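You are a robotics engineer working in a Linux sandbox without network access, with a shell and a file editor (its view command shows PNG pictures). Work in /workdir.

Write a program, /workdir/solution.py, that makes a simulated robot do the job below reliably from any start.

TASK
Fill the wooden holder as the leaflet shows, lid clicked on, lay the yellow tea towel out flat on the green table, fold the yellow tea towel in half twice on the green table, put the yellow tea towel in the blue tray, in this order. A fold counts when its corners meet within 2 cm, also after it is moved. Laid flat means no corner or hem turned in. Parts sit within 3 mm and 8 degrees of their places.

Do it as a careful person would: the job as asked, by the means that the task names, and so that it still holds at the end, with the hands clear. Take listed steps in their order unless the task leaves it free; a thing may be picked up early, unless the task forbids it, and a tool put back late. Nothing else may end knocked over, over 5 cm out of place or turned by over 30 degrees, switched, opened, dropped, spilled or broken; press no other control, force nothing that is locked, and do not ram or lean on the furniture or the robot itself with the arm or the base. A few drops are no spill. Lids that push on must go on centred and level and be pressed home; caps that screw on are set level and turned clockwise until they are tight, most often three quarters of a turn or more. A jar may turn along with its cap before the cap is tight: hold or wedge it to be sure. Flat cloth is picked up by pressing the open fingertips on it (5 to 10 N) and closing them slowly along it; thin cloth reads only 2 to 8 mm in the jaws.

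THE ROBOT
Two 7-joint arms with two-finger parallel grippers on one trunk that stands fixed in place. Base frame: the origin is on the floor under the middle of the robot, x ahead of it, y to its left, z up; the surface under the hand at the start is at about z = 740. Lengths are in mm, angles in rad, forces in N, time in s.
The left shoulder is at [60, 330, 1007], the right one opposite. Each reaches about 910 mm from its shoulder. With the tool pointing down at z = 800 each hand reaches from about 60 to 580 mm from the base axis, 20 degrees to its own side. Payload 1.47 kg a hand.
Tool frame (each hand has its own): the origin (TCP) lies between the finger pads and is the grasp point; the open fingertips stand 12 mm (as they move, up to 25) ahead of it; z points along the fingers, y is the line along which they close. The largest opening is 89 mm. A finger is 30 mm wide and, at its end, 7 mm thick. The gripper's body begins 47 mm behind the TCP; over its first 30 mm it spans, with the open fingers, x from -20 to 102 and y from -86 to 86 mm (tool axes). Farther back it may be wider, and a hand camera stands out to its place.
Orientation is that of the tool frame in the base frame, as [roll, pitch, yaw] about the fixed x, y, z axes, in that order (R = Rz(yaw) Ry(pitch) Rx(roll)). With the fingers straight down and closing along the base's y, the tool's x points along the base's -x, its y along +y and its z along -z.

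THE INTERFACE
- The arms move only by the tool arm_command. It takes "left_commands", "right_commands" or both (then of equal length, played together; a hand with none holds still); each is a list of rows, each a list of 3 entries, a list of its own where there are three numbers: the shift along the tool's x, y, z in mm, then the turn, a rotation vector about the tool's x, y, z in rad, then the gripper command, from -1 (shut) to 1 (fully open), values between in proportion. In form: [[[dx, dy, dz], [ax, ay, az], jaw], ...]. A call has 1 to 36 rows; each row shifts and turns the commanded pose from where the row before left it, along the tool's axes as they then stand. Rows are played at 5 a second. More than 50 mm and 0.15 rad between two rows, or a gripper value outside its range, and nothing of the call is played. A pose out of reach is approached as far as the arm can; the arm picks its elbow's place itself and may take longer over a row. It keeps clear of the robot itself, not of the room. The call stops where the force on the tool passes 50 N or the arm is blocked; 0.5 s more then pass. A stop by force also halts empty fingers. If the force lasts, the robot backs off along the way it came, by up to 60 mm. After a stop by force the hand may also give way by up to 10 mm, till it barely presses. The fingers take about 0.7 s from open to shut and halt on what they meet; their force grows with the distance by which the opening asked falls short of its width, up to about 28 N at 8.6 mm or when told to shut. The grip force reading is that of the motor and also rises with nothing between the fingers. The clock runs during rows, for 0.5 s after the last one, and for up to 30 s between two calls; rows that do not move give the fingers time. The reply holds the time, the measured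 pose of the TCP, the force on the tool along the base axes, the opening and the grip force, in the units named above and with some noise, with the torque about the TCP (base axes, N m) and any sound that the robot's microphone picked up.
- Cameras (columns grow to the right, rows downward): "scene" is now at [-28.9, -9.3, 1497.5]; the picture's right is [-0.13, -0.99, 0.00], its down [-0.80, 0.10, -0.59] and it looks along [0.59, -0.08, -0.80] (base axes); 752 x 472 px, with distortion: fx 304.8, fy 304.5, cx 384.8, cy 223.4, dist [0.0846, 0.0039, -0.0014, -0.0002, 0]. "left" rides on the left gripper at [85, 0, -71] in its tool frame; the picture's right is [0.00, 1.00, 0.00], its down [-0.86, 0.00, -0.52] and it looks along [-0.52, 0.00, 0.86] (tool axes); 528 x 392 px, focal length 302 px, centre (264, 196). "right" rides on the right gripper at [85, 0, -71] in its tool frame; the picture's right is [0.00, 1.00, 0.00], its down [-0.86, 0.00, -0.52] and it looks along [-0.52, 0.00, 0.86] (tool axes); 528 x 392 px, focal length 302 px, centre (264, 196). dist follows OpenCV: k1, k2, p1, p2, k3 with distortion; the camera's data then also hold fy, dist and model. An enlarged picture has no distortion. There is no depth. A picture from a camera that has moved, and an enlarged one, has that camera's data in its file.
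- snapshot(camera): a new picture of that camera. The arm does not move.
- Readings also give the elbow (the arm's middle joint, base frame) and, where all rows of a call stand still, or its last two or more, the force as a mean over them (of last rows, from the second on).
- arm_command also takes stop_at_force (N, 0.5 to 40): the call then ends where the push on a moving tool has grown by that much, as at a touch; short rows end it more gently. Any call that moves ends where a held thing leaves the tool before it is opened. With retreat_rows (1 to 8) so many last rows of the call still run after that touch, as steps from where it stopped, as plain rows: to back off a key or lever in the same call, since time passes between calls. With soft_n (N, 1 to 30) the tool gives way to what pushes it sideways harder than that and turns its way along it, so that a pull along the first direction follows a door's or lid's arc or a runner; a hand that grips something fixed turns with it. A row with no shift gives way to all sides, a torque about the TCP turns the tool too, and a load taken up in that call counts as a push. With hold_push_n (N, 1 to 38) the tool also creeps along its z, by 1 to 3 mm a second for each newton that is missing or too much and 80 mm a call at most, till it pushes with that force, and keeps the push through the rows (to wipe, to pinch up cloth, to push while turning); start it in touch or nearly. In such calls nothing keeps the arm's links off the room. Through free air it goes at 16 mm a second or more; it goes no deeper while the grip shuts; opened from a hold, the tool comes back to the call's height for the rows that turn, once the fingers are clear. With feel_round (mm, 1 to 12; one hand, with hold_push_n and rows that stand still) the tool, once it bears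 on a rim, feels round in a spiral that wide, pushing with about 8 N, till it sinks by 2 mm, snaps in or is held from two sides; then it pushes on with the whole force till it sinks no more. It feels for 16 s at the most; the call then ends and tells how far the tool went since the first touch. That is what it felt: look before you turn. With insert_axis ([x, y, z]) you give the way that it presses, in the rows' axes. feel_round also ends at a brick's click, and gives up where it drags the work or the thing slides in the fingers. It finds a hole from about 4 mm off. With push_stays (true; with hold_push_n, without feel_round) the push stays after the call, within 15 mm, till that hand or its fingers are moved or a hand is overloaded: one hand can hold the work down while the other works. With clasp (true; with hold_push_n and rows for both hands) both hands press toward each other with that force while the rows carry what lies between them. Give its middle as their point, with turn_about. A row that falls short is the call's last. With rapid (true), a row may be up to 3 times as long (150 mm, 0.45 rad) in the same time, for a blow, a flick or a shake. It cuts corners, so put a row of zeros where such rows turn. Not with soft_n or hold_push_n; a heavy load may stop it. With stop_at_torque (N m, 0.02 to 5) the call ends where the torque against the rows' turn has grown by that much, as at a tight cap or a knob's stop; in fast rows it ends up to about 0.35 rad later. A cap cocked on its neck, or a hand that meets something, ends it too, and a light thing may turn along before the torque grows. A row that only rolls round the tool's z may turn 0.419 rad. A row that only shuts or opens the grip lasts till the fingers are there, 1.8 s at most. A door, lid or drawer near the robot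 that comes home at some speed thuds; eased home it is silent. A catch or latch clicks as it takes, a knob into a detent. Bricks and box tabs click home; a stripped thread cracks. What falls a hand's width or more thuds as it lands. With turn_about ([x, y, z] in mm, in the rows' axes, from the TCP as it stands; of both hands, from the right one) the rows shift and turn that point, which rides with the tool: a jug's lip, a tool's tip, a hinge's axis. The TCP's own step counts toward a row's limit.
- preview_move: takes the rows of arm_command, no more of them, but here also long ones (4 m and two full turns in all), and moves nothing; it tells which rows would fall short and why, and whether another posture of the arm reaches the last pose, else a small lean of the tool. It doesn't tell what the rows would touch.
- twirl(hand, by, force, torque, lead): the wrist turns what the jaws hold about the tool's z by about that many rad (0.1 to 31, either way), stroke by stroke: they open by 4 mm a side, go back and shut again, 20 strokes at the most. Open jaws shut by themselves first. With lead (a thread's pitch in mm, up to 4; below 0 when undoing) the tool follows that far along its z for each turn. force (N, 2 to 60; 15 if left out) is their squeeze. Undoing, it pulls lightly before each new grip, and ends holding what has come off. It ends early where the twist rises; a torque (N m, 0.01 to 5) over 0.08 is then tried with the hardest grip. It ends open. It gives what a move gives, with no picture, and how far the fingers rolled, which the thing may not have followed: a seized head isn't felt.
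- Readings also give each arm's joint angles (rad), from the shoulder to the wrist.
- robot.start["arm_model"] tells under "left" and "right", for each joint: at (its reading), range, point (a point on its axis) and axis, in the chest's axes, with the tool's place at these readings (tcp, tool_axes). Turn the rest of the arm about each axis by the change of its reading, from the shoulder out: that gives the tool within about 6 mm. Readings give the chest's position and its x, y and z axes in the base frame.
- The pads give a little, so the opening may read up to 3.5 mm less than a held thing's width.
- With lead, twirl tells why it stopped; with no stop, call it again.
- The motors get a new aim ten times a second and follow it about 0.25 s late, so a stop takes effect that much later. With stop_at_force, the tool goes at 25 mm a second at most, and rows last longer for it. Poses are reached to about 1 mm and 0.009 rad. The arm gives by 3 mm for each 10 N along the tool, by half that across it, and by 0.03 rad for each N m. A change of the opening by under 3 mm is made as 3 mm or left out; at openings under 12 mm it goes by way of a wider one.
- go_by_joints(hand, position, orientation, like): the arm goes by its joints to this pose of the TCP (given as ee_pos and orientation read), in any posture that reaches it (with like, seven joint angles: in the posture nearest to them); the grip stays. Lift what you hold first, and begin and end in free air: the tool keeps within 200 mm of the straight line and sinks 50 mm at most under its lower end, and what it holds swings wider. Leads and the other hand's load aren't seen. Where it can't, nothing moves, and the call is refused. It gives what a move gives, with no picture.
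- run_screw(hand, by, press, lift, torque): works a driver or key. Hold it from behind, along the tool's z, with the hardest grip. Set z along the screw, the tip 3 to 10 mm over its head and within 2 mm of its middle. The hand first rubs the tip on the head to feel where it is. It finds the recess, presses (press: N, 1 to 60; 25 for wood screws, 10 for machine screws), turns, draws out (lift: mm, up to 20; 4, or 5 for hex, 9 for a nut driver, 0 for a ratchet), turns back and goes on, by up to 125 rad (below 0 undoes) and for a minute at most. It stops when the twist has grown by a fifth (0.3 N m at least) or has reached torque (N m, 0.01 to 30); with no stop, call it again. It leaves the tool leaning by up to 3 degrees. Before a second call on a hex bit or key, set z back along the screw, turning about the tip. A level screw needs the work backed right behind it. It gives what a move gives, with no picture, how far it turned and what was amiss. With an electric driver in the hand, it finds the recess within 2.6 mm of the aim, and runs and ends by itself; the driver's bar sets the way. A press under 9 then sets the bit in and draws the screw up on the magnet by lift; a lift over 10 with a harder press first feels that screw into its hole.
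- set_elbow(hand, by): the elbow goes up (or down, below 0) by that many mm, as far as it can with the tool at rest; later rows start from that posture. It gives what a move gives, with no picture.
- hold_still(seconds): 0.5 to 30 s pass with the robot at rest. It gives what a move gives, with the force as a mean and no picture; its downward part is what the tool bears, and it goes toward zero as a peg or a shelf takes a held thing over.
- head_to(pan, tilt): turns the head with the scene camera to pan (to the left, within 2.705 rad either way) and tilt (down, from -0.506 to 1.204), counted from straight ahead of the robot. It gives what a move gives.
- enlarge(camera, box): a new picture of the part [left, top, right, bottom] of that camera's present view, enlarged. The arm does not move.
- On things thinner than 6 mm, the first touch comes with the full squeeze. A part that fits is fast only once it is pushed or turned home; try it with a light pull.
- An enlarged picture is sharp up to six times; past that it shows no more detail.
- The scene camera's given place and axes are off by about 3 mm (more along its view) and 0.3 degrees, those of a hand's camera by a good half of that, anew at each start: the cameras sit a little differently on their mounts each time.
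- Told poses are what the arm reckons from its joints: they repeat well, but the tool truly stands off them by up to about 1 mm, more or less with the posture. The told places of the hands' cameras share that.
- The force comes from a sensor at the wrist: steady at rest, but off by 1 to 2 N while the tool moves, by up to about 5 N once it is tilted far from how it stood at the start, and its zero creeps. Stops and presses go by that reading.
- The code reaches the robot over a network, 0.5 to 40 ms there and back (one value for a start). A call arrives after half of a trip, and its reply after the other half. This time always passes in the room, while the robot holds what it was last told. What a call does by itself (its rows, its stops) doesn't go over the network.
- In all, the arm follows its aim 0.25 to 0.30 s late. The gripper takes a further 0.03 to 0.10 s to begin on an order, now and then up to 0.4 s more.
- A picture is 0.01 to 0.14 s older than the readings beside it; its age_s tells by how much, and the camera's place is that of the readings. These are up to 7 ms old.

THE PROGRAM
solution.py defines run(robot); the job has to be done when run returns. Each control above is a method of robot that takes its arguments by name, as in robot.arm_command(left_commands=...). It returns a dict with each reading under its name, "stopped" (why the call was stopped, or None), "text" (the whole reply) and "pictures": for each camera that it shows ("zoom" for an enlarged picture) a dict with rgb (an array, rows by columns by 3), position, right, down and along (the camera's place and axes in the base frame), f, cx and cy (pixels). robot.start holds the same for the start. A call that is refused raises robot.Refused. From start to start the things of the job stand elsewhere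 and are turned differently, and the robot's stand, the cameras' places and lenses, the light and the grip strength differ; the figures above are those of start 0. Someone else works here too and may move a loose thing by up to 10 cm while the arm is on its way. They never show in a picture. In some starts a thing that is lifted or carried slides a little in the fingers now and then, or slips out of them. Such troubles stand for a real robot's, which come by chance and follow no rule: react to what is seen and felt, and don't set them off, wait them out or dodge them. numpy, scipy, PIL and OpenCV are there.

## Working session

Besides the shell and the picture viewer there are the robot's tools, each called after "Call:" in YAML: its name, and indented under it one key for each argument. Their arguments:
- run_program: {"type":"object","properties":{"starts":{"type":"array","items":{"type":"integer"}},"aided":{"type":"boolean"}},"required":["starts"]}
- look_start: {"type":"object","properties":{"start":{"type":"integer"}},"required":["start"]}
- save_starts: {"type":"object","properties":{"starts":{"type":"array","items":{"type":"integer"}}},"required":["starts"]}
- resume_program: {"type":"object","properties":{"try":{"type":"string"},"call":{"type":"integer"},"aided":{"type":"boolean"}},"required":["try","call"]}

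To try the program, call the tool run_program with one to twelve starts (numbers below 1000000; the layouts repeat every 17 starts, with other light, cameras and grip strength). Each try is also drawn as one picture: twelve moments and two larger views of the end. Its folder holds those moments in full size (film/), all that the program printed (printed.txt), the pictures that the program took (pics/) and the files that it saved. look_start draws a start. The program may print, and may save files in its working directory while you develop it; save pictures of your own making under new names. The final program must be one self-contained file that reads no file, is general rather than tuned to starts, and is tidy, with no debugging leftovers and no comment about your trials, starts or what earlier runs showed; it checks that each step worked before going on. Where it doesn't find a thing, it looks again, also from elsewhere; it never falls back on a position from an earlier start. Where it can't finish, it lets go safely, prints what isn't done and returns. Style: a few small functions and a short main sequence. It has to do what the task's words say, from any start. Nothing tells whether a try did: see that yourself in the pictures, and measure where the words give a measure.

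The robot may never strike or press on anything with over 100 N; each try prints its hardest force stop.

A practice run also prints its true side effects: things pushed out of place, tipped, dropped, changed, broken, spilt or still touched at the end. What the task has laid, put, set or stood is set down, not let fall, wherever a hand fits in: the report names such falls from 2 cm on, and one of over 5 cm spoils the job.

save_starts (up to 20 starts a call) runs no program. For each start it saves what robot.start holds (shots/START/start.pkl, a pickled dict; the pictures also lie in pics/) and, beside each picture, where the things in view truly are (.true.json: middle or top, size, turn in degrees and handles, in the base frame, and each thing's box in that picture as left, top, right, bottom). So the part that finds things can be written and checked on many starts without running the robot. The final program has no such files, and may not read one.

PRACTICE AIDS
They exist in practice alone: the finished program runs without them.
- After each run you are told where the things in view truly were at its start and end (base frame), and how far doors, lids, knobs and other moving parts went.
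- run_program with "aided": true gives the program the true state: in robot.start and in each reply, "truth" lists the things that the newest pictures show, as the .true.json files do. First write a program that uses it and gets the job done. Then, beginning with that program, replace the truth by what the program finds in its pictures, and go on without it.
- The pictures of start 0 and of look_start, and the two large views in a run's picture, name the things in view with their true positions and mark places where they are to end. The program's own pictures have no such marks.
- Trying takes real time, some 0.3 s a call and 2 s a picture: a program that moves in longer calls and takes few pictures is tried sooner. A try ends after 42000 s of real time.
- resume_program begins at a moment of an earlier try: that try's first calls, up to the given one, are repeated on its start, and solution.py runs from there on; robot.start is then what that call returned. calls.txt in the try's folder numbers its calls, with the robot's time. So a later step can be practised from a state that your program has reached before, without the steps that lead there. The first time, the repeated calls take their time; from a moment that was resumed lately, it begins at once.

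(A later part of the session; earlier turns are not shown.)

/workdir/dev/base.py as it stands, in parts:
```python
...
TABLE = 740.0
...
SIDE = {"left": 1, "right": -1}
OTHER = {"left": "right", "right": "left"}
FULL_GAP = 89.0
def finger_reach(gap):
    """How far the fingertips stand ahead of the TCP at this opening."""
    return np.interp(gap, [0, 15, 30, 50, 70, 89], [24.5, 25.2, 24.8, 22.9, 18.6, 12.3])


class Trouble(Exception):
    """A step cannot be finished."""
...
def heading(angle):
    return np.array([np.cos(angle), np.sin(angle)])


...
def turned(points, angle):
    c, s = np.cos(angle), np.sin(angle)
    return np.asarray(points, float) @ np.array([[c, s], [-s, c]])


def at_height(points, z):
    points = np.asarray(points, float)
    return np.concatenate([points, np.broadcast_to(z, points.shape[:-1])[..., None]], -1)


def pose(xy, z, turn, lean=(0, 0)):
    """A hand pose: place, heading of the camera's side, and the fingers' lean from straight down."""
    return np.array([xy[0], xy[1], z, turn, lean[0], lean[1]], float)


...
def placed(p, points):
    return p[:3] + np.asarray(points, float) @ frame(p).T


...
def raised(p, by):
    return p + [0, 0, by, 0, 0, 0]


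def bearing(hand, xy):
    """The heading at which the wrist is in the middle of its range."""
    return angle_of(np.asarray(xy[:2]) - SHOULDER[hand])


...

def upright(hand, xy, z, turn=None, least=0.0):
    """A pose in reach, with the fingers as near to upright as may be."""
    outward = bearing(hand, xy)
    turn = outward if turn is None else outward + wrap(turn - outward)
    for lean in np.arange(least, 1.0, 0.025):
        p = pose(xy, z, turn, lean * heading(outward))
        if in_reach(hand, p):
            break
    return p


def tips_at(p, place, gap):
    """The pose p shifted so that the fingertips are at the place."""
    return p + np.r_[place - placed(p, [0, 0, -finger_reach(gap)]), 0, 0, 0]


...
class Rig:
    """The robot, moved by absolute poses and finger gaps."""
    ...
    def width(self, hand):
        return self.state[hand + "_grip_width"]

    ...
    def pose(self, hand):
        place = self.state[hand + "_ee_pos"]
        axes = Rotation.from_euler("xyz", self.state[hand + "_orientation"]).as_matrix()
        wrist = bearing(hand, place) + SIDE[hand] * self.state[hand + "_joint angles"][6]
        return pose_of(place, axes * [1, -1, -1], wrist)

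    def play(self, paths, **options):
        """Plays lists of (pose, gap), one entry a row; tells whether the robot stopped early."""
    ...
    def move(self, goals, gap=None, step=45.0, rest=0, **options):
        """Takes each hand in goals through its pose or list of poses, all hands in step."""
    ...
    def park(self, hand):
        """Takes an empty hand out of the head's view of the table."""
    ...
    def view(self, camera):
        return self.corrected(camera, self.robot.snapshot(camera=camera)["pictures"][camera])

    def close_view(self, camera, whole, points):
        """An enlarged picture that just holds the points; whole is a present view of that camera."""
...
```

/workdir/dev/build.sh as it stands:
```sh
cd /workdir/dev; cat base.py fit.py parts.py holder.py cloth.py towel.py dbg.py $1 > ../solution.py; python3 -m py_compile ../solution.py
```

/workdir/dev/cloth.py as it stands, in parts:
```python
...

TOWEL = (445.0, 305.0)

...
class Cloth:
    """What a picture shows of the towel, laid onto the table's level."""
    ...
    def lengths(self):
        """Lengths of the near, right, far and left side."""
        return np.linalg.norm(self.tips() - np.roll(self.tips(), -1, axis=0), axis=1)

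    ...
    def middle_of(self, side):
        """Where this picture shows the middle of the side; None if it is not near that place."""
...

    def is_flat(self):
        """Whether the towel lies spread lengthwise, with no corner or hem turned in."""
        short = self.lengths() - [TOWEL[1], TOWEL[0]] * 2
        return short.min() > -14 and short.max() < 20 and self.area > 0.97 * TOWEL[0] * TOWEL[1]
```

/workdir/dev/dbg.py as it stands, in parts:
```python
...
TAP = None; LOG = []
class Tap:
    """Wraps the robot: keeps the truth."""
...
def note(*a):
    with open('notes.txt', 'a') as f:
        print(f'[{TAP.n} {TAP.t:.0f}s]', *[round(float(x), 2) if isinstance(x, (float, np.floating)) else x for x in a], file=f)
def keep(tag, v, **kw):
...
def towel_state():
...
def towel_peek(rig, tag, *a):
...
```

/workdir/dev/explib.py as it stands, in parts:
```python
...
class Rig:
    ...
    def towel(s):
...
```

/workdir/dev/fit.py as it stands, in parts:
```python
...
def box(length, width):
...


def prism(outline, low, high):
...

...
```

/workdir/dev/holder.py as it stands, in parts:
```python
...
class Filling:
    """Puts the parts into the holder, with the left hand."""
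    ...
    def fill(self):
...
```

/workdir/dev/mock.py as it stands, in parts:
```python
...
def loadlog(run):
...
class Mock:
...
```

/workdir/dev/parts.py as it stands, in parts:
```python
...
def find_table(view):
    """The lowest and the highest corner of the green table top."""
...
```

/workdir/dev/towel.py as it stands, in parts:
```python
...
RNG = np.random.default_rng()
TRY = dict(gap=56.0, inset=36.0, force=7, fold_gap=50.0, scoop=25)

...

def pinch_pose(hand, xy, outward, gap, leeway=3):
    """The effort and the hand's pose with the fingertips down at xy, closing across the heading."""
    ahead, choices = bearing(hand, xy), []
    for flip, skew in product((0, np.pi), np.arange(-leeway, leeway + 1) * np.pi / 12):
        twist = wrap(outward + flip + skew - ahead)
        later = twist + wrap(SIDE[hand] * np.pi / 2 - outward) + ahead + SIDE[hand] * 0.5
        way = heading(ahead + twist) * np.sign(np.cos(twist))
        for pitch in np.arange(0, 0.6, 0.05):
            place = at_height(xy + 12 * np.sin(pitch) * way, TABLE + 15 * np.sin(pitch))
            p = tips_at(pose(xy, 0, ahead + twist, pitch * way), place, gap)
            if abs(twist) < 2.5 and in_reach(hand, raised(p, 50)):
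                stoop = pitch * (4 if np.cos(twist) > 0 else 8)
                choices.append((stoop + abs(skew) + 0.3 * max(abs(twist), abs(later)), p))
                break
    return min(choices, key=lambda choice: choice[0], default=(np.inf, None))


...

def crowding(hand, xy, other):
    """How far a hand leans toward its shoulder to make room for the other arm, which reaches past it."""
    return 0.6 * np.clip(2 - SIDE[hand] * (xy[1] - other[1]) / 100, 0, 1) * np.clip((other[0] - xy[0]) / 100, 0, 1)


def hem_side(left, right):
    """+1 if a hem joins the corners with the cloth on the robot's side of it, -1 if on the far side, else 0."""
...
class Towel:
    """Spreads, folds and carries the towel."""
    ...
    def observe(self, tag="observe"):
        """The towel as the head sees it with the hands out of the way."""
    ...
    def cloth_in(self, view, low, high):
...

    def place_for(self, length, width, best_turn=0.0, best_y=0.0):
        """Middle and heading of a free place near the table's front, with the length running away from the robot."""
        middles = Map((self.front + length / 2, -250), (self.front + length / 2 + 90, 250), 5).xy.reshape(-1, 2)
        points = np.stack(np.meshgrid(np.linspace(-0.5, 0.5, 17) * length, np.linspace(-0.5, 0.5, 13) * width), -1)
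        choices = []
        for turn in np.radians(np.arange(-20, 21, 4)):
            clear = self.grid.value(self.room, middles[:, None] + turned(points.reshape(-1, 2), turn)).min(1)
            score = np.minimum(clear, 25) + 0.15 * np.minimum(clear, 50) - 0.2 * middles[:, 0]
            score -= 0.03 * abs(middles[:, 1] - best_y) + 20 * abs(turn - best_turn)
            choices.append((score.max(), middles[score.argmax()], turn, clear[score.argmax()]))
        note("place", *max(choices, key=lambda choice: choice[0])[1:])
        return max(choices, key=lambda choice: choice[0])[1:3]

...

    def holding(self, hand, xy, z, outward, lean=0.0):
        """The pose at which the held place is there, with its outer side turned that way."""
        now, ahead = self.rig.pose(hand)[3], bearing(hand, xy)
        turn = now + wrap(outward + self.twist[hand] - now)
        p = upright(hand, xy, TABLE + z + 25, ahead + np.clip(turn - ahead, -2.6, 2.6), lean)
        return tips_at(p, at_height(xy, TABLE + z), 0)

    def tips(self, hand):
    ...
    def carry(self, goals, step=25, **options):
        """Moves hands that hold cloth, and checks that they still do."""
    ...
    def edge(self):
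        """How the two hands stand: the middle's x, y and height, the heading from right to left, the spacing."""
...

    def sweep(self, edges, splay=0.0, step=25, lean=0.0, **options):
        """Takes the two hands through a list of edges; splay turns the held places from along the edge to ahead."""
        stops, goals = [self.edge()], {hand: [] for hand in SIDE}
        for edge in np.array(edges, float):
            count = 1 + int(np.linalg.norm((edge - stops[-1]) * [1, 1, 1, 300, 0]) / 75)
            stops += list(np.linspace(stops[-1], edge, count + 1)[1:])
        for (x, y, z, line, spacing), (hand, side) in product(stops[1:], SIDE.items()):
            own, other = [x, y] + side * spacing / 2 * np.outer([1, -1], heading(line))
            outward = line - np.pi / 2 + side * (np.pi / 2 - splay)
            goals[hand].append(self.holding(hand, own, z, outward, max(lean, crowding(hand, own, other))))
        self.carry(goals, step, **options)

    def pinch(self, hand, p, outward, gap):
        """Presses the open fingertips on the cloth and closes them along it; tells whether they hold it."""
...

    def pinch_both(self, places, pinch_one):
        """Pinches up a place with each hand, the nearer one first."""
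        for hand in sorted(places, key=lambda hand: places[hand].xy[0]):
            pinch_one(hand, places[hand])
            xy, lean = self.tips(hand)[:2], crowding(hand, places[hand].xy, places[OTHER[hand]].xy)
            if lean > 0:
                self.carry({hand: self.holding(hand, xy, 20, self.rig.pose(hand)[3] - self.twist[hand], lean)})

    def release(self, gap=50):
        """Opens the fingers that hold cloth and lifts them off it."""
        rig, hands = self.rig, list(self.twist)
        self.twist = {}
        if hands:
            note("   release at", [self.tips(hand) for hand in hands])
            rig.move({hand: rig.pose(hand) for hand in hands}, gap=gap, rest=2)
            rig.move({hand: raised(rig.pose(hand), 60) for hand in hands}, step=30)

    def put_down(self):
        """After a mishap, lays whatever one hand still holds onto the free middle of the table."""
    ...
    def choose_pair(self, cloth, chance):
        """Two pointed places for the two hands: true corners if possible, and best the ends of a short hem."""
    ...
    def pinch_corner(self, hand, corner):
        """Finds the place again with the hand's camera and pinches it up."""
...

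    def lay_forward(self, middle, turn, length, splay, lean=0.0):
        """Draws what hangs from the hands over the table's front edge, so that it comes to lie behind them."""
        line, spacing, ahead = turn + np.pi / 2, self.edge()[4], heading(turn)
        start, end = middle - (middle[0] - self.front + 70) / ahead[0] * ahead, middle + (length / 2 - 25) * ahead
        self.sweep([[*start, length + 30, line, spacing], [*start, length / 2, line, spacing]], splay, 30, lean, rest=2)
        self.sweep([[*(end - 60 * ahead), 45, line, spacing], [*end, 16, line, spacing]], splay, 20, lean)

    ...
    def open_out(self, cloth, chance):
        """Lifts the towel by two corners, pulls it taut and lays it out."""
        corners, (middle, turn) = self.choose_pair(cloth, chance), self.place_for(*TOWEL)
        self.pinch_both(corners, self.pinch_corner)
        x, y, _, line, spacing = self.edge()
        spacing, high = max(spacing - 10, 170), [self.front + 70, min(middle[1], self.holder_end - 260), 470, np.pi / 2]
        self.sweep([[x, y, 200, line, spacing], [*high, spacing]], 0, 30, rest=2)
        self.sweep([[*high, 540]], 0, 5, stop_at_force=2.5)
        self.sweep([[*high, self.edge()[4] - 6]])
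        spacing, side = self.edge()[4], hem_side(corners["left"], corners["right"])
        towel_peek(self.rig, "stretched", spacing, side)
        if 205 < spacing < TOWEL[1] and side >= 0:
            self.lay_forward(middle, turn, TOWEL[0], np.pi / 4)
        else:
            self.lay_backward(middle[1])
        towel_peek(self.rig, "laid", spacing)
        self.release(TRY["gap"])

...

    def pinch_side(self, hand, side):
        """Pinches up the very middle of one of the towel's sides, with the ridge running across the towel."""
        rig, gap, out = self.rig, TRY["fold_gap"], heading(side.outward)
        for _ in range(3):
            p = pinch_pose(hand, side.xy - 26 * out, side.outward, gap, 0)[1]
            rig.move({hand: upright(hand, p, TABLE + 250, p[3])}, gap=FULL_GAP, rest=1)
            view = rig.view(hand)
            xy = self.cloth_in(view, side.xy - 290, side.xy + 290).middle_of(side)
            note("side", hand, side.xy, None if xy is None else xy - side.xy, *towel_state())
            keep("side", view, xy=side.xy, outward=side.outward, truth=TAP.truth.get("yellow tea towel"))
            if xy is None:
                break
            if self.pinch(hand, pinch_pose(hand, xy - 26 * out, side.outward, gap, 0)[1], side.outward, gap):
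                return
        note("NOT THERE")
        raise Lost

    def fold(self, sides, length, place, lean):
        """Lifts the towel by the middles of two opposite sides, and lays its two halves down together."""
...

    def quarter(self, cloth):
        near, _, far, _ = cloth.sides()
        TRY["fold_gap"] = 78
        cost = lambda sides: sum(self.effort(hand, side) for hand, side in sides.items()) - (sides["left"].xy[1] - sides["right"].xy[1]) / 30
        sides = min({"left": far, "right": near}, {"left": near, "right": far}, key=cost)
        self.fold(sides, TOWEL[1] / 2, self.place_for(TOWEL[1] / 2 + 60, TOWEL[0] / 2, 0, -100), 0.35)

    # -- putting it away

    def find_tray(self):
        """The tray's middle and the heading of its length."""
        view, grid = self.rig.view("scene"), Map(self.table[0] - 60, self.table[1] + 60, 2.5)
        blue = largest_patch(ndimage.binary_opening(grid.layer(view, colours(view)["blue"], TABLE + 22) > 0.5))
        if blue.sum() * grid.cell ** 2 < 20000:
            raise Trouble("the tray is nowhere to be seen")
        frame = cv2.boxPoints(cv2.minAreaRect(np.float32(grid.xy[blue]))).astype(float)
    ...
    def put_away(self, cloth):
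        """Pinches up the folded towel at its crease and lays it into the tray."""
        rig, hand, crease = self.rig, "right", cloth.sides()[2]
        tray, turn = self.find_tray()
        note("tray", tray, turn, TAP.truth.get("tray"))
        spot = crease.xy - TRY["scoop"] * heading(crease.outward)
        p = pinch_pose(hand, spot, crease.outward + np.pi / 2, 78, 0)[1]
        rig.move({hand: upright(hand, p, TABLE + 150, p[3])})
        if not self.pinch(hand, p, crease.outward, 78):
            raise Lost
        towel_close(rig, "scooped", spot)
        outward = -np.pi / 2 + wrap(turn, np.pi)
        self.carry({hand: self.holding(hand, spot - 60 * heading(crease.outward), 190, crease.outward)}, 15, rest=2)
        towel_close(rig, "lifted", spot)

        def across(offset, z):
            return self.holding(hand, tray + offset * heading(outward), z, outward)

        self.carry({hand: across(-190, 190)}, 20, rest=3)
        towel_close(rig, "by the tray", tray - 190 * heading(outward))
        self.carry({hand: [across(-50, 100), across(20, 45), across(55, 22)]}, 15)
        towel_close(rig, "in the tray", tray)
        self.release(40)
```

```bash
cd /workdir; cat runs/013_start9/notes.txt | cut -c1-230; cd dev; python3 m19.py 4 400 013_start9:6:999
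```

```text
[3 508s] {'name': 'wooden holder', 'centre': [760.0, 285.0, 769.0], 'size': [240.0, 100.0, 58.0], 'yaw': -91.0, 'tilt': 0, 'foot_top_z': [740.0, 798.0]}
[5 508s] FOLD1 area 73 [315. 230. 310. 228.] [0.8, 0.73, 0.72, 0.71] [[441, 116, 742], [440, -195, 748], [441, -203, 741], [443, 115, 741]] open 0.5 top 753.0 sides [311.  11. 318.   2.] diag [319. 310.]
[5 508s] place [ 548.86 -100.  ] 0.0 25.0
[7 513s] side left [441.08 -40.93] [-6.36 -1.29] [[441, 116, 742], [440, -195, 748], [441, -203, 741], [443, 115, 741]] open 0.5 top 753.0 sides [311.  11. 318.   2.] diag [319. 310.]
[11 523s] PINCHED left 78 36.0 7 ok 3.35 11.25 3.9 4.1 4.1 [-0.01  0.    0.  ]
[14 529s] side right [670.13 -42.82] [-22.79  -1.5 ] [[409, 68, 742], [416, -148, 745], [420, -175, 741], [414, 67, 741]] open 0.43 top 793.0 sides [216.  28. 242.   5.] diag [243. 215.]
[18 539s] PINCHED right 78 36.0 7 ok 2.75 11.45 3.7 3.7 3.7 [-0.01  0.    0.  ]
[20 542s]   draped 160.99 [[469, -30, 798], [443, -67, 811], [455, -64, 777], [473, -41, 798]] open 0.08 top 956.0 sides [47. 36. 36. 12.] diag [42. 42.]
[23 551s]   folded 160.99 [[499, 10, 741], [484, 2, 751], [463, -2, 741], [493, 5, 742]] open 0.21 top 791.0 sides [20. 24. 31.  8.] diag [38. 13.]
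[23 551s]    release at [array([599.74, -20.7 ,  16.5 ]), array([ 600.44, -179.46,   16.31])]
[31 562s] FOLD2 area 40 [218. 155. 205. 181.] [0.7, 0.55, 0.24, 0.23] [[500, 12, 741], [485, 3, 751], [464, -1, 741], [495, 6, 742]] open 0.26 top 766.0 sides [20. 24. 32.  8.] diag [38. 14.]
[32 562s] tray [ 602.6  -460.68] -0.01 {'name': 'tray', 'top': [605.0, -466.0, 744.0], 'size': [229.0, 299.0], 'yaw': -91.0}
[37 574s] PINCHED right 78 36.0 7 ok 4.15 12.65 3.6 12.9 12.6 [-1.49  0.    0.  ]
[38 574s]   scooped [[524, 15, 741], [511, 6, 751], [489, 3, 741], [519, 10, 742]] open 0.24 top 780.0 sides [19. 24. 31.  7.] diag [37. 13.]
[41 577s]   lifted [[553, -21, 798], [533, -20, 810], [542, -26, 785], [550, -29, 801]] open 0.1 top 955.0 sides [23. 27. 18.  9.] diag [18. 21.]
[44 580s]   by the tray [[670, -219, 799], [665, -197, 816], [665, -203, 793], [666, -214, 807]] open 0.09 top 957.0 sides [28. 24. 18. 10.] diag [18. 19.]
[47 585s]   in the tray [[685, -390, 745], [679, -385, 757], [680, -369, 747], [677, -387, 747]] open 0.21 top 788.0 sides [14. 19. 18.  9.] diag [22. 10.]
[48 585s]    release at [array([ 601.56, -514.85,   21.6 ])]
[54 592s] TRAY area 35 [156. 208. 168. 180.] [0.28, 0.27, 0.21, 0.07, 0.05] [[685, -390, 745], [681, -386, 758], [682, -369, 748], [678, -387, 748]] open 0.23 top 785.0 sides [14. 20. 18.  8.] diag [21. 10.]
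[54 592s] real 384.94
```

View /workdir/view/m.png

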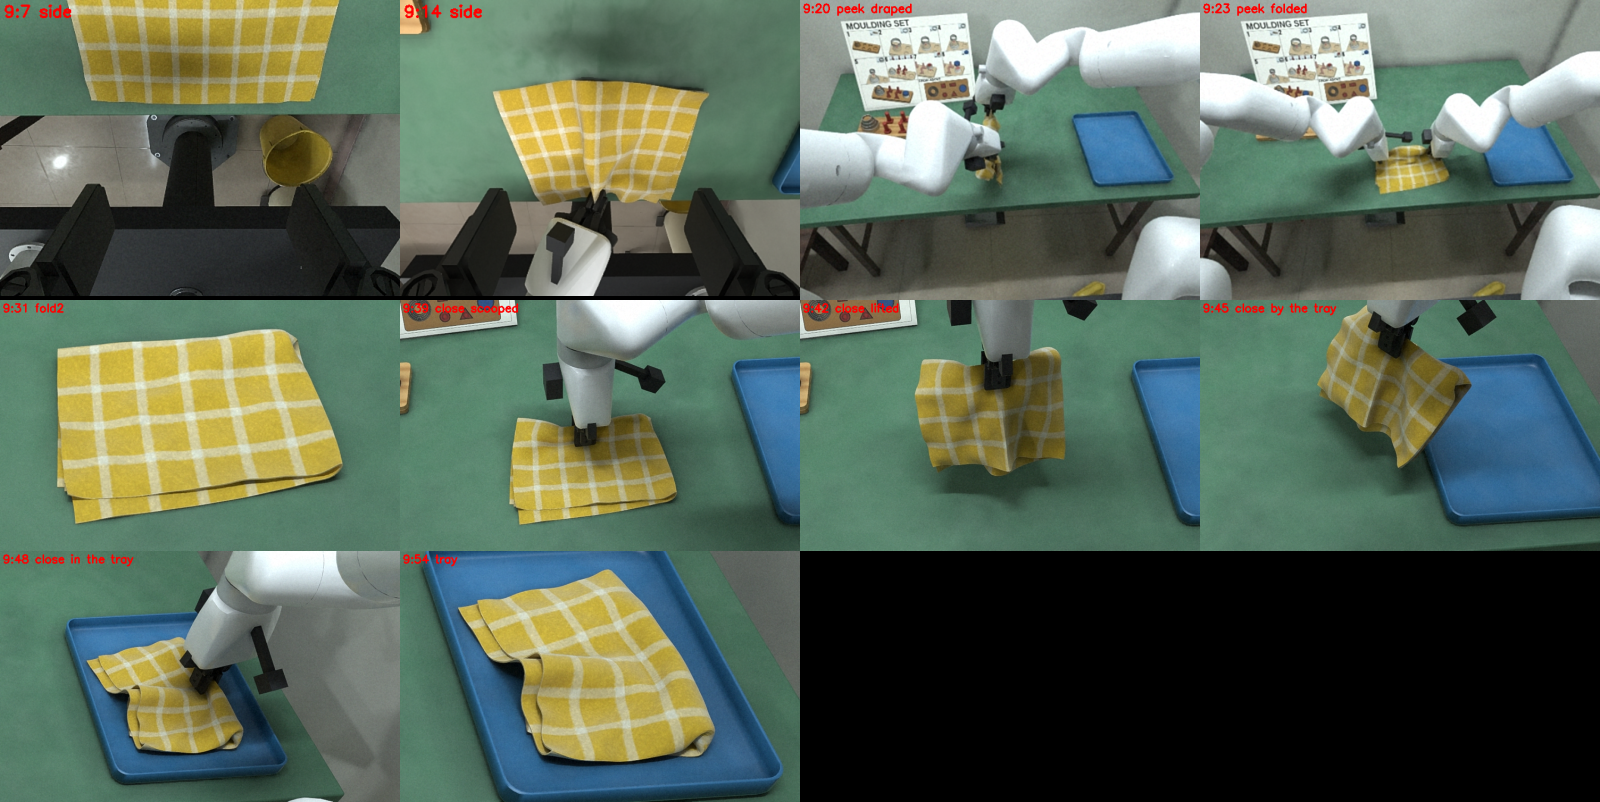

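```bash
cd /workdir/dev; cat > e7.py <<'EOF'
def corners(rig):
    v = rig.view('scene'); return np.array(TAP.truth['yellow tea towel']['own_corners'])
def run(robot):
    robot = Tap(robot); rig = Rig(robot); hand = 'left'
    rig.park('right'); rig.park('left')
    C = corners(rig); gap, end = 78, 40
    for force, n, roll, pitch, inset in [(7, 5, 0, 0, 26), (11, 5, 0, 0, 26), (7, 2, 0, 0, 26), (7, 5, .02, 0, 26), (7, 5, -.02, 0, 26), (4, 5, 0, 0, 26), (7, 14, 0, 0, 26),
                                  (7, 5, 0, .2, 26), (7, 5, 0, -.2, 26), (7, 5, 0, 0, 12), (7, 5, 0, 0, 45), (14, 5, 0, 0, 26), (7, 5, 0, 0, 26)]:
        xy = np.array([C[:, 0].mean() + 8 + inset, C[:, 1].mean()])
        p = tips_at(pose(xy, 0, 0, (pitch, roll)), at_height(xy, TABLE + 15 * abs(np.sin(pitch))), gap)
        rig.move({hand: raised(p, 20)}, gap=gap, rest=2)
        T0 = np.array(rig.state[hand + '_torque'])
        rig.move({hand: raised(p, -8)}, step=5, stop_at_force=3)
        rig.play({hand: [(rig.pose(hand), gap)] * 4}, hold_push_n=force)
        here = rig.pose(hand); T1 = np.array(rig.state[hand + '_torque']); F = rig.force(hand)
        rig.play({hand: [(rig.pose(hand), g) for g in [*np.linspace(gap, end, n + 1)[1:], end]]}, hold_push_n=force)
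        T2 = np.array(rig.state[hand + '_torque'])
        C1 = corners(rig); D = (C1 - C)[:, 1] * [-1, 1, 1, -1]
        note('PROBE', force, n, roll, pitch, inset, 'tilt', here[4:] * 100, 'F', F, 'Tx', (T1 - T0)[0], (T2 - T0)[0], 'w', rig.width(hand), 'moved L up/low', D[[0, 3]], 'R', D[[1, 2]])
        rig.play({hand: [(rig.pose(hand), g) for g in [*np.linspace(end, gap + 2, n + 1)[1:], gap + 2]]}, hold_push_n=force)
        rig.move({hand: raised(rig.pose(hand), 20)}, step=10)
        C = corners(rig); D = (C - C1)[:, 1] * [1, -1, -1, 1]
        note('      back', D[[0, 3]], D[[1, 2]], 'widths', (C[0] - C[1])[1], (C[3] - C[2])[1], 'x', C[:, 0])
    note('real', time.time()-robot.t0)
EOF
sh build.sh e7.py
```

```text
(no output)
```

Call:
resume_program:
  try: "011_start9"
  call: 354
  aided: true

```text
start 9: the program ran to its end; ended at 700 s after 107 calls; force stops 0; side effects: ms towel is still touched; picture: runs/014_start9/film.png
truly, at the start (base frame, mm): wooden holder middle [761.0, 284.0, 769.0], turned -91.0 degrees; large pastry ring middle [627.0, 208.0, 748.0], turned -57.0 degrees; medium pastry ring middle [519.0, 405.0, 748.0], turned 91.0 degrees; small pastry ring middle [566.0, 86.0, 748.0], turned 103.0 degrees; tiny pastry ring middle [548.0, 252.0, 748.0], turned 161.0 degrees; round cake stamp middle [507.0, 479.0, 765.0], turned -123.0 degrees; square cake stamp middle [448.0, 356.0, 765.0], turned 57.0 degrees; triangular cake stamp middle [667.0, 336.0, 765.0], turned -136.0 degrees; oblong cake stamp middle [586.0, 393.0, 765.0], turned 99.0 degrees; dye pot middle [662.0, 474.0, 755.0], turned -25.0 degrees; dye pot lid middle [487.0, 265.0, 746.0], turned -109.0 degrees; yellow tea towel middle [717.0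, -80.0, 760.0], its own corners [[635.0, -123.0, 741.0], [722.0, -200.0, 752.0], [864.0, -25.0, 741.0], [720.0, 72.0, 741.0]], 28% lying open; green table top [765.0, -50.0, 740.0], turned -90.0 degrees; tray top [605.0, -466.0, 744.0], turned -91.0 degrees
truly, at the end (base frame, mm): yellow tea towel middle [530.0, -43.0, 746.0], its own corners [[404.0, 44.0, 741.0], [416.0, -140.0, 751.0], [414.0, -152.0, 742.0], [407.0, 44.0, 740.0]], 41% lying open; tray top [605.0, -466.0, 744.0], turned -91.0 degrees; blue tray middle [605.0, -466.0, 752.0], turned -91.0 degrees
```

```bash
cd /workdir; cat runs/014_start9/notes.txt | cut -c1-230
```

```text
[8 518s] PROBE 7 5 0 0 26 tilt [ 0.   -0.16] F [-0.9  1.   6.1] Tx 0.09 0.03 w 39.6 moved L up/low [26. 26.] R [23. 22.]
[11 522s]       back [23. 23.] [21. 20.] widths 306.0 313.0 x [439. 439. 440. 440.]
[16 530s] PROBE 11 5 0 0 26 tilt [ 0.7  -0.16] F [-1.4  1.4 11.5] Tx 0.17 -0.02 w 38.1 moved L up/low [30. 30.] R [22. 19.]
[19 533s]       back [29. 28.] [20. 20.] widths 303.0 312.0 x [437. 436. 439. 439.]
[24 540s] PROBE 7 2 0 0 26 tilt [0.2  0.16] F [-0.4  0.3  7.2] Tx 0.05 0.06 w 40.7 moved L up/low [23. 23.] R [20. 19.]
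[27 542s]       back [16. 17.] [13. 12.] widths 289.0 299.0 x [434. 432. 434. 436.]
[32 549s] PROBE 7 5 0.02 0 26 tilt [-0.01  1.36] F [ 0.5 -0.5  6. ] Tx -0.19 -0.17 w 40.3 moved L up/low [23. 23.] R [19. 18.]
[35 552s]       back [12. 12.] [18. 17.] widths 277.0 287.0 x [429. 432. 434. 431.]
[40 559s] PROBE 7 5 -0.02 0 26 tilt [-0.2  -1.56] F [-1.2  1.3  7.6] Tx 0.27 0.08 w 39.2 moved L up/low [25. 25.] R [19. 18.]
[43 564s]       back [28. 27.] [17. 16.] widths 278.0 287.0 x [429. 431. 433. 432.]
[48 571s] PROBE 4 5 0 0 26 tilt [-0.4   0.04] F [-0.7  0.4  4.6] Tx -0.08 -0.02 w 40.0 moved L up/low [22. 22.] R [18. 17.]
[51 574s]       back [10. 11.] [13. 12.] widths 261.0 271.0 x [424. 429. 431. 426.]
[56 585s] PROBE 7 14 0 0 26 tilt [ 0.7  -0.06] F [0.  0.3 7.1] Tx 0.04 0.01 w 40.7 moved L up/low [22. 22.] R [18. 17.]
[59 591s]       back [23. 23.] [19. 18.] widths 263.0 273.0 x [422. 429. 431. 425.]
[64 598s] PROBE 7 5 0 0.2 26 tilt [20.4  -0.04] F [-0.8  0.   5.8] Tx 0.03 0.06 w 39.6 moved L up/low [24. 25.] R [18. 19.]
[67 601s]       back [25. 25.] [18. 18.] widths 264.0 272.0 x [423. 430. 431. 425.]
[72 608s] PROBE 7 5 0 -0.2 26 tilt [-20.1   -0.22] F [-0.1  0.5  6.6] Tx 0.05 -0.04 w 40.0 moved L up/low [26. 25.] R [22. 22.]
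[75 612s]       back [22. 22.] [21. 20.] widths 259.0 267.0 x [419. 427. 428. 422.]
[80 620s] PROBE 7 5 0 0 12 tilt [-0.1  -0.16] F [-1.6  0.6  7.7] Tx 0.08 0.07 w 40.0 moved L up/low [19. 20.] R [19. 18.]
[83 623s]       back [22. 22.] [21. 20.] widths 264.0 271.0 x [421. 429. 430. 423.]
[88 630s] PROBE 7 5 0 0 45 tilt [ 0.2  -0.04] F [-0.7  0.4  7.4] Tx 0.05 0.07 w 39.6 moved L up/low [24. 23.] R [22. 21.]
[91 633s]       back [19. 18.] [15. 14.] widths 252.0 259.0 x [418. 428. 428. 421.]
[96 663s] PROBE 14 5 0 0 26 tilt [ 0.3  -0.76] F [-0.8  0.7 11.5] Tx 0.06 0.14 w 91.0 moved L up/low [45. 44.] R [35. 33.]
[99 690s]       back [8. 8.] [5. 5.] widths 185.0 195.0 x [404. 417. 415. 407.]
[104 697s] PROBE 7 5 0 0 26 tilt [0.2  0.16] F [-1.   1.   6.5] Tx 0.05 0.0 w 39.6 moved L up/low [20. 19.] R [19. 18.]
[107 700s]       back [20. 20.] [18. 18.] widths 184.0 196.0 x [404. 416. 414. 407.]
[107 700s] real 805.89
```

```bash
cd /workdir/dev; cat > e7.py <<'EOF'
def corners(rig, xy=None):
    v = rig.view('scene')
    if xy is not None: keep('ridge', rig.close_view('scene', v, prism(box(60, 60) + xy - [20, 0], TABLE, TABLE + 30)))
    return np.array(TAP.truth['yellow tea towel']['own_corners'])
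def run(robot):
    robot = Tap(robot); rig = Rig(robot); hand = 'left'
    rig.park('right'); rig.park('left')
    C = corners(rig); gap = 78; force = 7
    xy = np.array([C[:, 0].mean() + 22, C[:, 1].mean()])
    p = tips_at(pose(xy, 0, 0), at_height(xy, TABLE), gap)
    rig.move({hand: raised(p, 30)}, gap=gap, rest=2)
    rig.move({hand: raised(p, -8)}, step=5, stop_at_force=3)
    def tell(tag):
        C1 = corners(rig, xy); D = (C1 - C)[:, 1] * [-1, 1, 1, -1]
        note(tag, 'F', rig.force(hand), 'w', rig.width(hand), 'tips', placed(rig.pose(hand), [0, 0, -finger_reach(rig.width(hand))])[2] - TABLE, 'moved L up/low', D[[0, 3]], 'R', D[[1, 2]], TAP.truth['yellow tea towel']['top_z'])
    for a, b, n in [(78, 40, 5), (40, 28, 2), (28, 20, 1), (20, 13, 1), (13, 0, 2)]:
        rig.play({hand: [(rig.pose(hand), g) for g in [*np.linspace(a, b, n + 1)[1:], b]]}, hold_push_n=force)
        tell(f'to {b}')
    rig.move({hand: raised(rig.pose(hand), 16)}, step=8); tell('lift')
    here = placed(rig.pose(hand), [0, 0, -finger_reach(0)])
    rig.move({hand: tips_at(upright(hand, xy, TABLE + 45, 0, 0.6), here, 0)}, step=8); tell('lean')
    note('real', time.time()-robot.t0)
EOF
sh build.sh e7.py
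```

```text
(no output)
```

Call:
resume_program:
  try: "011_start9"
  call: 354
  aided: true

```text
start 9: the program ran to its end; ended at 528 s after 26 calls; force stops 0; side effects: ms towel is still touched; picture: runs/015_start9/film.png
truly, at the start (base frame, mm): wooden holder middle [761.0, 284.0, 769.0], turned -91.0 degrees; large pastry ring middle [627.0, 208.0, 748.0], turned -57.0 degrees; medium pastry ring middle [519.0, 405.0, 748.0], turned 91.0 degrees; small pastry ring middle [566.0, 86.0, 748.0], turned 103.0 degrees; tiny pastry ring middle [548.0, 252.0, 748.0], turned 161.0 degrees; round cake stamp middle [507.0, 479.0, 765.0], turned -123.0 degrees; square cake stamp middle [448.0, 356.0, 765.0], turned 57.0 degrees; triangular cake stamp middle [667.0, 336.0, 765.0], turned -136.0 degrees; oblong cake stamp middle [586.0, 393.0, 765.0], turned 99.0 degrees; dye pot middle [662.0, 474.0, 755.0], turned -25.0 degrees; dye pot lid middle [487.0, 265.0, 746.0], turned -109.0 degrees; yellow tea towel middle [717.0, -80.0, 760.0], its own corners [[635.0, -123.0, 741.0], [722.0, -200.0, 752.0], [864.0, -25.0, 741.0], [720.0, 72.0, 741.0]], 28% lying open; green table top [765.0, -50.0, 740.0], turned -90.0 degrees; tray top [605.0, -466.0, 744.0], turned -91.0 degrees
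truly, at the end (base frame, mm): wooden holder middle [760.0, 285.0, 769.0], turned -91.0 degrees; round cake stamp middle [736.0, 303.0, 775.0], turned -142.0 degrees; square cake stamp middle [785.0, 302.0, 775.0], turned 89.0 degrees; triangular cake stamp middle [737.0, 251.0, 775.0], turned -91.0 degrees; oblong cake stamp middle [785.0, 250.0, 775.0], turned 90.0 degrees; dye pot middle [759.0, 198.0, 765.0], turned -35.0 degrees; dye pot lid middle [759.0, 198.0, 781.0], turned -103.0 degrees; yellow tea towel middle [532.0, -43.0, 748.0], its own corners [[413.0, 74.0, 742.0], [417.0, -147.0, 747.0], [420.0, -174.0, 741.0], [417.0, 72.0, 741.0]], 44% lying open; green table top [765.0, -50.0, 740.0], turned -90.0 degrees; tray top [605.0, -466.0, 744.0], turned -91.0 degrees; blue tray middle [605.0, -466.0, 752.0], turned -91.0 degrees
```

```bash
cd /workdir; cat runs/015_start9/notes.txt | cut -c1-230; cd dev; python3 m19.py 4 400 015_start9:0:999
```

```text
[8 517s] to 40 F [ 1.3 -0.7  7.8] w 39.6 tips 2.71 moved L up/low [24. 24.] R [21. 20.] 760.0
[11 518s] to 28 F [0.4 0.2 7.8] w 28.5 tips 2.66 moved L up/low [30. 30.] R [26. 25.] 770.0
[14 519s] to 20 F [0.6 0.1 6.7] w 20.4 tips 2.74 moved L up/low [34. 34.] R [30. 28.] 771.0
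[17 521s] to 13 F [ 0.1 -0.1  6.5] w 13.3 tips 2.68 moved L up/low [39. 39.] R [34. 30.] 772.0
[20 525s] to 0 F [0.3 0.4 8. ] w 4.1 tips 2.61 moved L up/low [40. 40.] R [38. 31.] 773.0
[23 526s] lift F [ 0.  -0.4  0.2] w 4.1 tips 14.61 moved L up/low [39. 39.] R [41. 30.] 785.0
[26 528s] lean F [-0.8  0.1  3.6] w 4.1 tips 16.8 moved L up/low [42. 43.] R [48. 29.] 790.0
[26 528s] real 115.6
```

View /workdir/view/m.png

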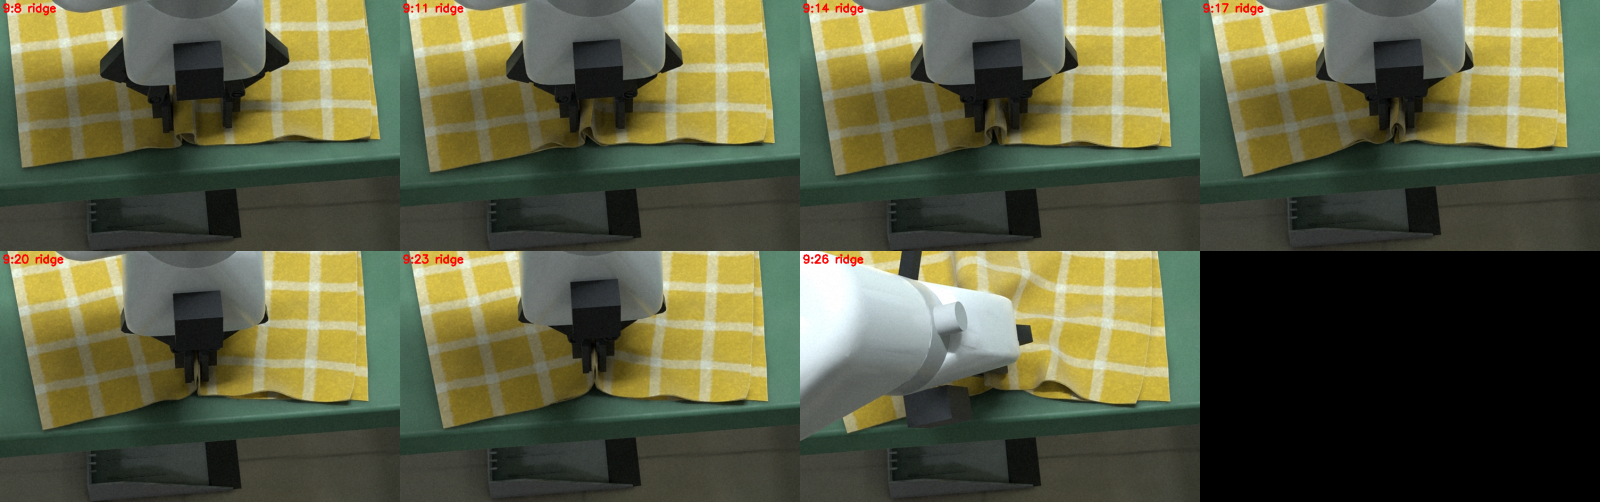

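```bash
cd /workdir/dev; python3 - <<'EOF'
s=open('base.py').read()
s=s.replace('''def upright(hand, xy, z, turn=None, least=0.0):
    """A pose in reach, with the fingers as near to upright as may be."""''','''def upright(hand, xy, z, turn=None, lean=(0, 0)):
    """A pose in reach, with the fingers as near to upright, or to the given lean, as may be."""''')
s=s.replace('''    for lean in np.arange(least, 1.0, 0.025):
        p = pose(xy, z, turn, lean * heading(outward))''','''    for stoop in np.arange(0, 1.0, 0.025):
        p = pose(xy, z, turn, lean + stoop * heading(outward))''')
open('base.py','w').write(s)

s=open('towel.py').read()
s=s.replace('TRY = dict(gap=56.0, inset=36.0, force=7, fold_gap=50.0, scoop=25)','TRY = dict(gap=56.0, inset=36.0, force=8, scoop=25, nod=-0.5, shift=2.0, tray_nod=0.0)')
s=s.replace('def pinch_pose(hand, xy, outward, gap, leeway=3):','def pinch_pose(hand, xy, outward, gap, leeway=3, least_pitch=0.0):')
s=s.replace('for pitch in np.arange(0, 0.6, 0.05):','for pitch in np.arange(least_pitch, 0.6, 0.05):')
s=s.replace('''def crowding(hand, xy, other):
    """How far a hand leans toward its shoulder to make room for the other arm, which reaches past it."""
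    return 0.6 * np.clip(2 - SIDE[hand] * (xy[1] - other[1]) / 100, 0, 1) * np.clip((other[0] - xy[0]) / 100, 0, 1)
''','''def giving_way(hand, xy, other):
    """The lean of a hand that makes room for the other arm, which reaches past it."""
    crowding = np.clip(2 - SIDE[hand] * (xy[1] - other[1]) / 100, 0, 1) * np.clip((other[0] - xy[0]) / 100, 0, 1)
    return 0.6 * crowding * heading(bearing(hand, xy))
''')
s=s.replace('''    def place_for(self, length, width, best_turn=0.0, best_y=0.0):''','''    def place_for(self, length, width, best_y=0.0, turns=np.radians(np.arange(-20, 21, 4))):''')
s=s.replace("for turn in np.radians(np.arange(-20, 21, 4)):\n            clear","for turn in turns:\n            clear")
s=s.replace("score -= 0.03 * abs(middles[:, 1] - best_y) + 20 * abs(turn - best_turn)","score -= 0.03 * abs(middles[:, 1] - best_y + 200 * turn) + 20 * abs(turn)")
s=s.replace("def holding(self, hand, xy, z, outward, lean=0.0):","def holding(self, hand, xy, z, outward, lean=(0, 0)):")
s=s.replace("def sweep(self, edges, splay=0.0, step=25, lean=0.0, **options):","def sweep(self, edges, splay=0.0, step=25, leans=None, **options):")
s=s.replace('''            goals[hand].append(self.holding(hand, own, z, outward, max(lean, crowding(hand, own, other))))''',
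'''            lean = turned(leans[hand], line - np.pi / 2) if leans else giving_way(hand, own, other)
            goals[hand].append(self.holding(hand, own, z, outward, lean))''')
i=s.index('    def pinch_both('); j=s.index('    def release(')
s=s[:i]+s[j:]
s=s.replace('''        self.pinch_both(corners, self.pinch_corner)
''','''        near, far = sorted(corners, key=lambda hand: corners[hand].xy[0])
        self.pinch_corner(near, corners[near])
        xy, outward = self.tips(near)[:2], self.rig.pose(near)[3] - self.twist[near]
        self.carry({near: self.holding(near, xy, 22, outward, giving_way(near, xy, corners[far].xy))})
        self.pinch_corner(far, corners[far])
''')
s=s.replace("def lay_forward(self, middle, turn, length, splay, lean=0.0):","def lay_forward(self, middle, turn, length, splay, leans=None, nod=0.0):")
s=s.replace("splay, 30, lean, rest=2)","splay, 30, leans, rest=2)")
s=s.replace('''        self.sweep([[*(end - 60 * ahead), 45, line, spacing], [*end, 16, line, spacing]], splay, 20, lean)''',
'''        leans = leans and {hand: lean + [nod, 0] for hand, lean in leans.items()}
        self.sweep([[*(end - 60 * ahead), 45, line, spacing], [*end, 16, line, spacing]], splay, 20, leans)''')
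i=s.index('    def pinch_side('); j=s.index('    # -- putting it away')
s=s[:i]+'''    def pinch_side(self, hand, side, gap, pitch, shift):
        """Pinches up the very middle of one of the towel's sides, with the ridge running across the towel."""
        rig, inward = self.rig, turned([-26, -SIDE[hand] * shift * -1], side.outward)
        for _ in range(3):
            p = pinch_pose(hand, side.xy + inward, side.outward, gap, 0, pitch)[1]
            if p is None:
                break
            rig.move({hand: upright(hand, p, TABLE + 250, p[3])}, gap=FULL_GAP, rest=1)
            view = rig.view(hand)
            xy = self.cloth_in(view, side.xy - 290, side.xy + 290).middle_of(side)
            note("side", hand, side.xy, None if xy is None else xy - side.xy, side.outward, *towel_state())
            keep("side", view, xy=side.xy, outward=side.outward, truth=TAP.truth.get("yellow tea towel"))
            if xy is None:
                break
            if self.pinch(hand, p + np.r_[xy - side.xy, 0, 0, 0, 0], side.outward, gap):
                return
        note("NOT THERE")
        raise Lost

    def drape(self, length, place, leans, nod):
        """Lifts the towel by the held middles of two sides, and lays its two halves down together."""
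        x, y, _, line, spacing = self.edge()
        self.sweep([[x, y, length + 30, line, spacing]], 0, 15, leans, rest=2)
        towel_peek(self.rig, "draped", spacing)
        self.lay_forward(*place, length, 0, leans, nod)
        towel_peek(self.rig, "folded", spacing, self.rig.width("left"), self.rig.width("right"))
        self.release(30)

    def halve(self, cloth):
        """The first fold."""
        sides = cloth.sides()
        for hand, side in ("left", sides[3]), ("right", sides[1]):
            self.pinch_side(hand, side, 54, 0, 0)
        self.drape(TOWEL[0] / 2, self.place_for(TOWEL[0] / 2, TOWEL[1], 0, (-0.2, 0.2)), None, 0)

    def quarter(self, cloth):
        """The second fold, across the first."""
        hems, _, crease, _ = cloth.sides()
        near = "left" if hems.xy[1] > crease.xy[1] else "right"
        self.pinch_side(near, hems, 78, 0.25, TRY["shift"])
        if self.rig.width(near) < 3.2:
            note("ONE LAYER")
            raise Lost
        self.pinch_side(OTHER[near], crease, 78, 0, TRY["shift"])
        leans = {near: np.array([0, -0.25 * SIDE[near]]), OTHER[near]: np.zeros(2)}
        self.drape(TOWEL[1] / 2, self.place_for(TOWEL[1] / 2 + 20, TOWEL[0] / 2, -60), leans, TRY["nod"])

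'''+s[j:]
s=s.replace("turned([-26, -SIDE[hand] * shift * -1], side.outward)","turned([-26, SIDE[hand] * shift], side.outward)")
s=s.replace('''        p = pinch_pose(hand, spot, crease.outward + np.pi / 2, 78, 0)[1]
''','''        p = pinch_pose(hand, spot, crease.outward + np.pi / 2, 78, 0)[1]
        if p is None:
            raise Lost
''')
s=s.replace("return self.holding(hand, tray + offset * heading(outward), z, outward)","return self.holding(hand, tray + offset * heading(outward), z, outward, TRY[\"tray_nod\"] * heading(outward))")
s+='''
    def tidy(self):
        """Spreads the towel, folds it twice and puts it away, going on each time from what is seen of it."""
        stage = None
        for attempt in range(22):
            cloth = self.observe({None: "observe", 1: "fold1", 2: "fold2", 3: "tray"}[stage])
            if stage == 3:
                return
            if stage is None or not cloth.is_folded(stage):
                stage = 0 if cloth.is_folded(0) else None
            note("STAGE", stage)
            if TAP.t > TRY.get("limit", 1e9) and stage is None:
                break
            try:
                if stage is None:
                    self.open_out(cloth, min(0.1 * attempt, 0.8))
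                else:
                    (self.halve, self.quarter, self.put_away)[stage](cloth)
                    stage += 1
            except Lost:
                self.put_down()
                stage = stage or None
        raise Trouble("the towel is not folded and in the tray")
'''
open('towel.py','w').write(s)
s=open('cloth.py').read()
i=s.index('    def is_flat(')
s=s[:i]+'''    def is_folded(self, times):
        """Whether the towel has the outline that it should have after so many folds, with nothing turned in."""
        width, depth = [TOWEL[::-1], (TOWEL[1], TOWEL[0] / 2), (TOWEL[0] / 2, TOWEL[1] / 2)][times]
        over = self.lengths() - [width, depth] * 2
        return over.min() > (-14, -16, -25)[times] and over.max() < (20, 20, 35)[times] and self.area > 0.96 * width * depth
'''
s=s.replace("TOWEL = (445.0, 305.0)","TOWEL = (445.0, 308.0)")
open('cloth.py','w').write(s)
EOF
cat > e5.py <<'EOF'
def run(robot):
    robot = Tap(robot); rig = Rig(robot)
    rig.park('right'); rig.park('left')
    table = find_table(rig.view('scene'))
    f = Filling(rig, table)
    try:
        f.fill()
    except Trouble as e:
        note('TROUBLE', e); print(e); return
    note('PART1 DONE real', time.time()-robot.t0, 'scene error', rig.scene_error, 'holder', f.holder)
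    rig.park('left')
    table = find_table(rig.view('scene'))
    t = Towel(rig, table, f.holder)
    TRY['limit'] = robot.t + 560
    try:
        t.tidy()
    except Trouble as e:
        note('TROUBLE', e); print(e)
    note('real', time.time()-robot.t0)
EOF
cat > e6.py <<'EOF'
def run(robot):
    robot = Tap(robot); rig = Rig(robot)
    rig.park('right'); rig.park('left')
    view = rig.view('scene'); table = find_table(view)
    th = robot.truth['wooden holder']
    holder = pose(th['centre'][:2], TABLE, np.radians(th['yaw']))
    t = Towel(rig, table, holder)
    try:
        c = t.observe()
        if c.is_folded(0): t.halve(c); c = t.observe('fold1')
        if c.is_folded(1): t.quarter(c); c = t.observe('fold2')
        t.put_away(c); t.observe('tray')
    except (Trouble, Lost) as e:
        note('TROUBLE', e); print(e)
    note('real', time.time()-robot.t0)
EOF
cat > /tmp/t1.py <<'EOF'
exec(open('/workdir/dev/mock.py').read())
L=loadlog('010_start9')
H=[d for d in L if d['tag']=='compare'][-1]['holder']
m=Tap(Mock([d for d in L if d['tag']=='peek laid'][-1:])); rig=Rig(m)
table=(np.array([425.,-690]),np.array([1105.,490])); t=Towel(rig,table,H); t.observe(); print(t.find_tray())
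for n in (271,297,324):
    m._r.pics=[d for d in L if d['n']==n]
    c=Cloth(rig.view('scene'),*table); pair=t.choose_pair(c,0); print(n,{h:k.xy for h,k in pair.items()},c.is_folded(0),c.lengths(),c.area, hem_side(pair['left'],pair['right']))
t.open_out(c,0); t.pinch_corner('left',pair['left']); t.pinch_corner('right',pair['right']); t.sweep([[400,0,300,1.57,300]],0); t.put_down()
t.halve(c); t.find_tray=lambda:(np.array([600,-450.]),0.1)
c.tips=lambda o=c.tips(): (o-[450,-170])*[.5,1]+[450,-100]
Cloth.middle_of=lambda s,side: side.xy
rig.width=lambda h: 4
t.quarter(c); t.put_away(c)
print(open('notes.txt').read()[-1500:])
EOF
sh build.sh e6.py; python3 /tmp/t1.py 2>&1 | tail -22 | cut -c1-200; grep -n "upright(" holder.py | grep -v "p\[3\])\|, TABLE + [0-9]*)" 
```

```text
[57 0s] side right [ 694.09 -328.94] [-3.34 -0.34] -1.54
[61 0s] PINCHED right 54 36.0 8 ok -8.0 -5.54 0.0 2.5 2.5 [1.6 0.  0. ]
[61 0s] place [ 591.25 -145.  ] -0.2 26.29
[63 0s]   draped 260.55
[66 0s]   folded 260.55 2.5 2.5
[66 0s]    release at [array([701.66, -34.46,  16.  ]), array([ 649.9 , -289.81,   16.  ])]
[70 0s] side left [ 458.77 -102.24] [0. 0.] 3.13
[74 0s] PINCHED left 78 36.0 8 ok -8.0 0.55 0.0 4 4 [-0.01  0.25 -0.  ]
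[76 0s] side right [ 680.13 -104.87] [0. 0.] -0.01
[80 0s] PINCHED right 78 36.0 8 ok -8.0 0.55 0.0 4 4 [-0.01  0.    0.  ]
[80 0s] place [537. -60.] 0.0 25.0
[82 0s]   draped 164.34
[85 0s]   folded 164.34 4 4
[85 0s]    release at [array([589.  ,  22.17,  16.  ]), array([ 589.  , -142.17,   16.  ])]
[87 0s] tray [ 600. -450.] 0.1 None
[92 0s] PINCHED right 78 36.0 8 ok -8.0 0.55 0.0 4 4 [1.56 0.   0.  ]
[93 0s]   scooped
[96 0s]   lifted
[99 0s]   by the tray
[102 0s]   in the tray
[103 0s]    release at [array([ 605.49, -504.73,   22.  ])]

311:            above = tips_at(upright(HAND, top, top[2] + 45), top[:3] + [0, 0, 12], 0)
```

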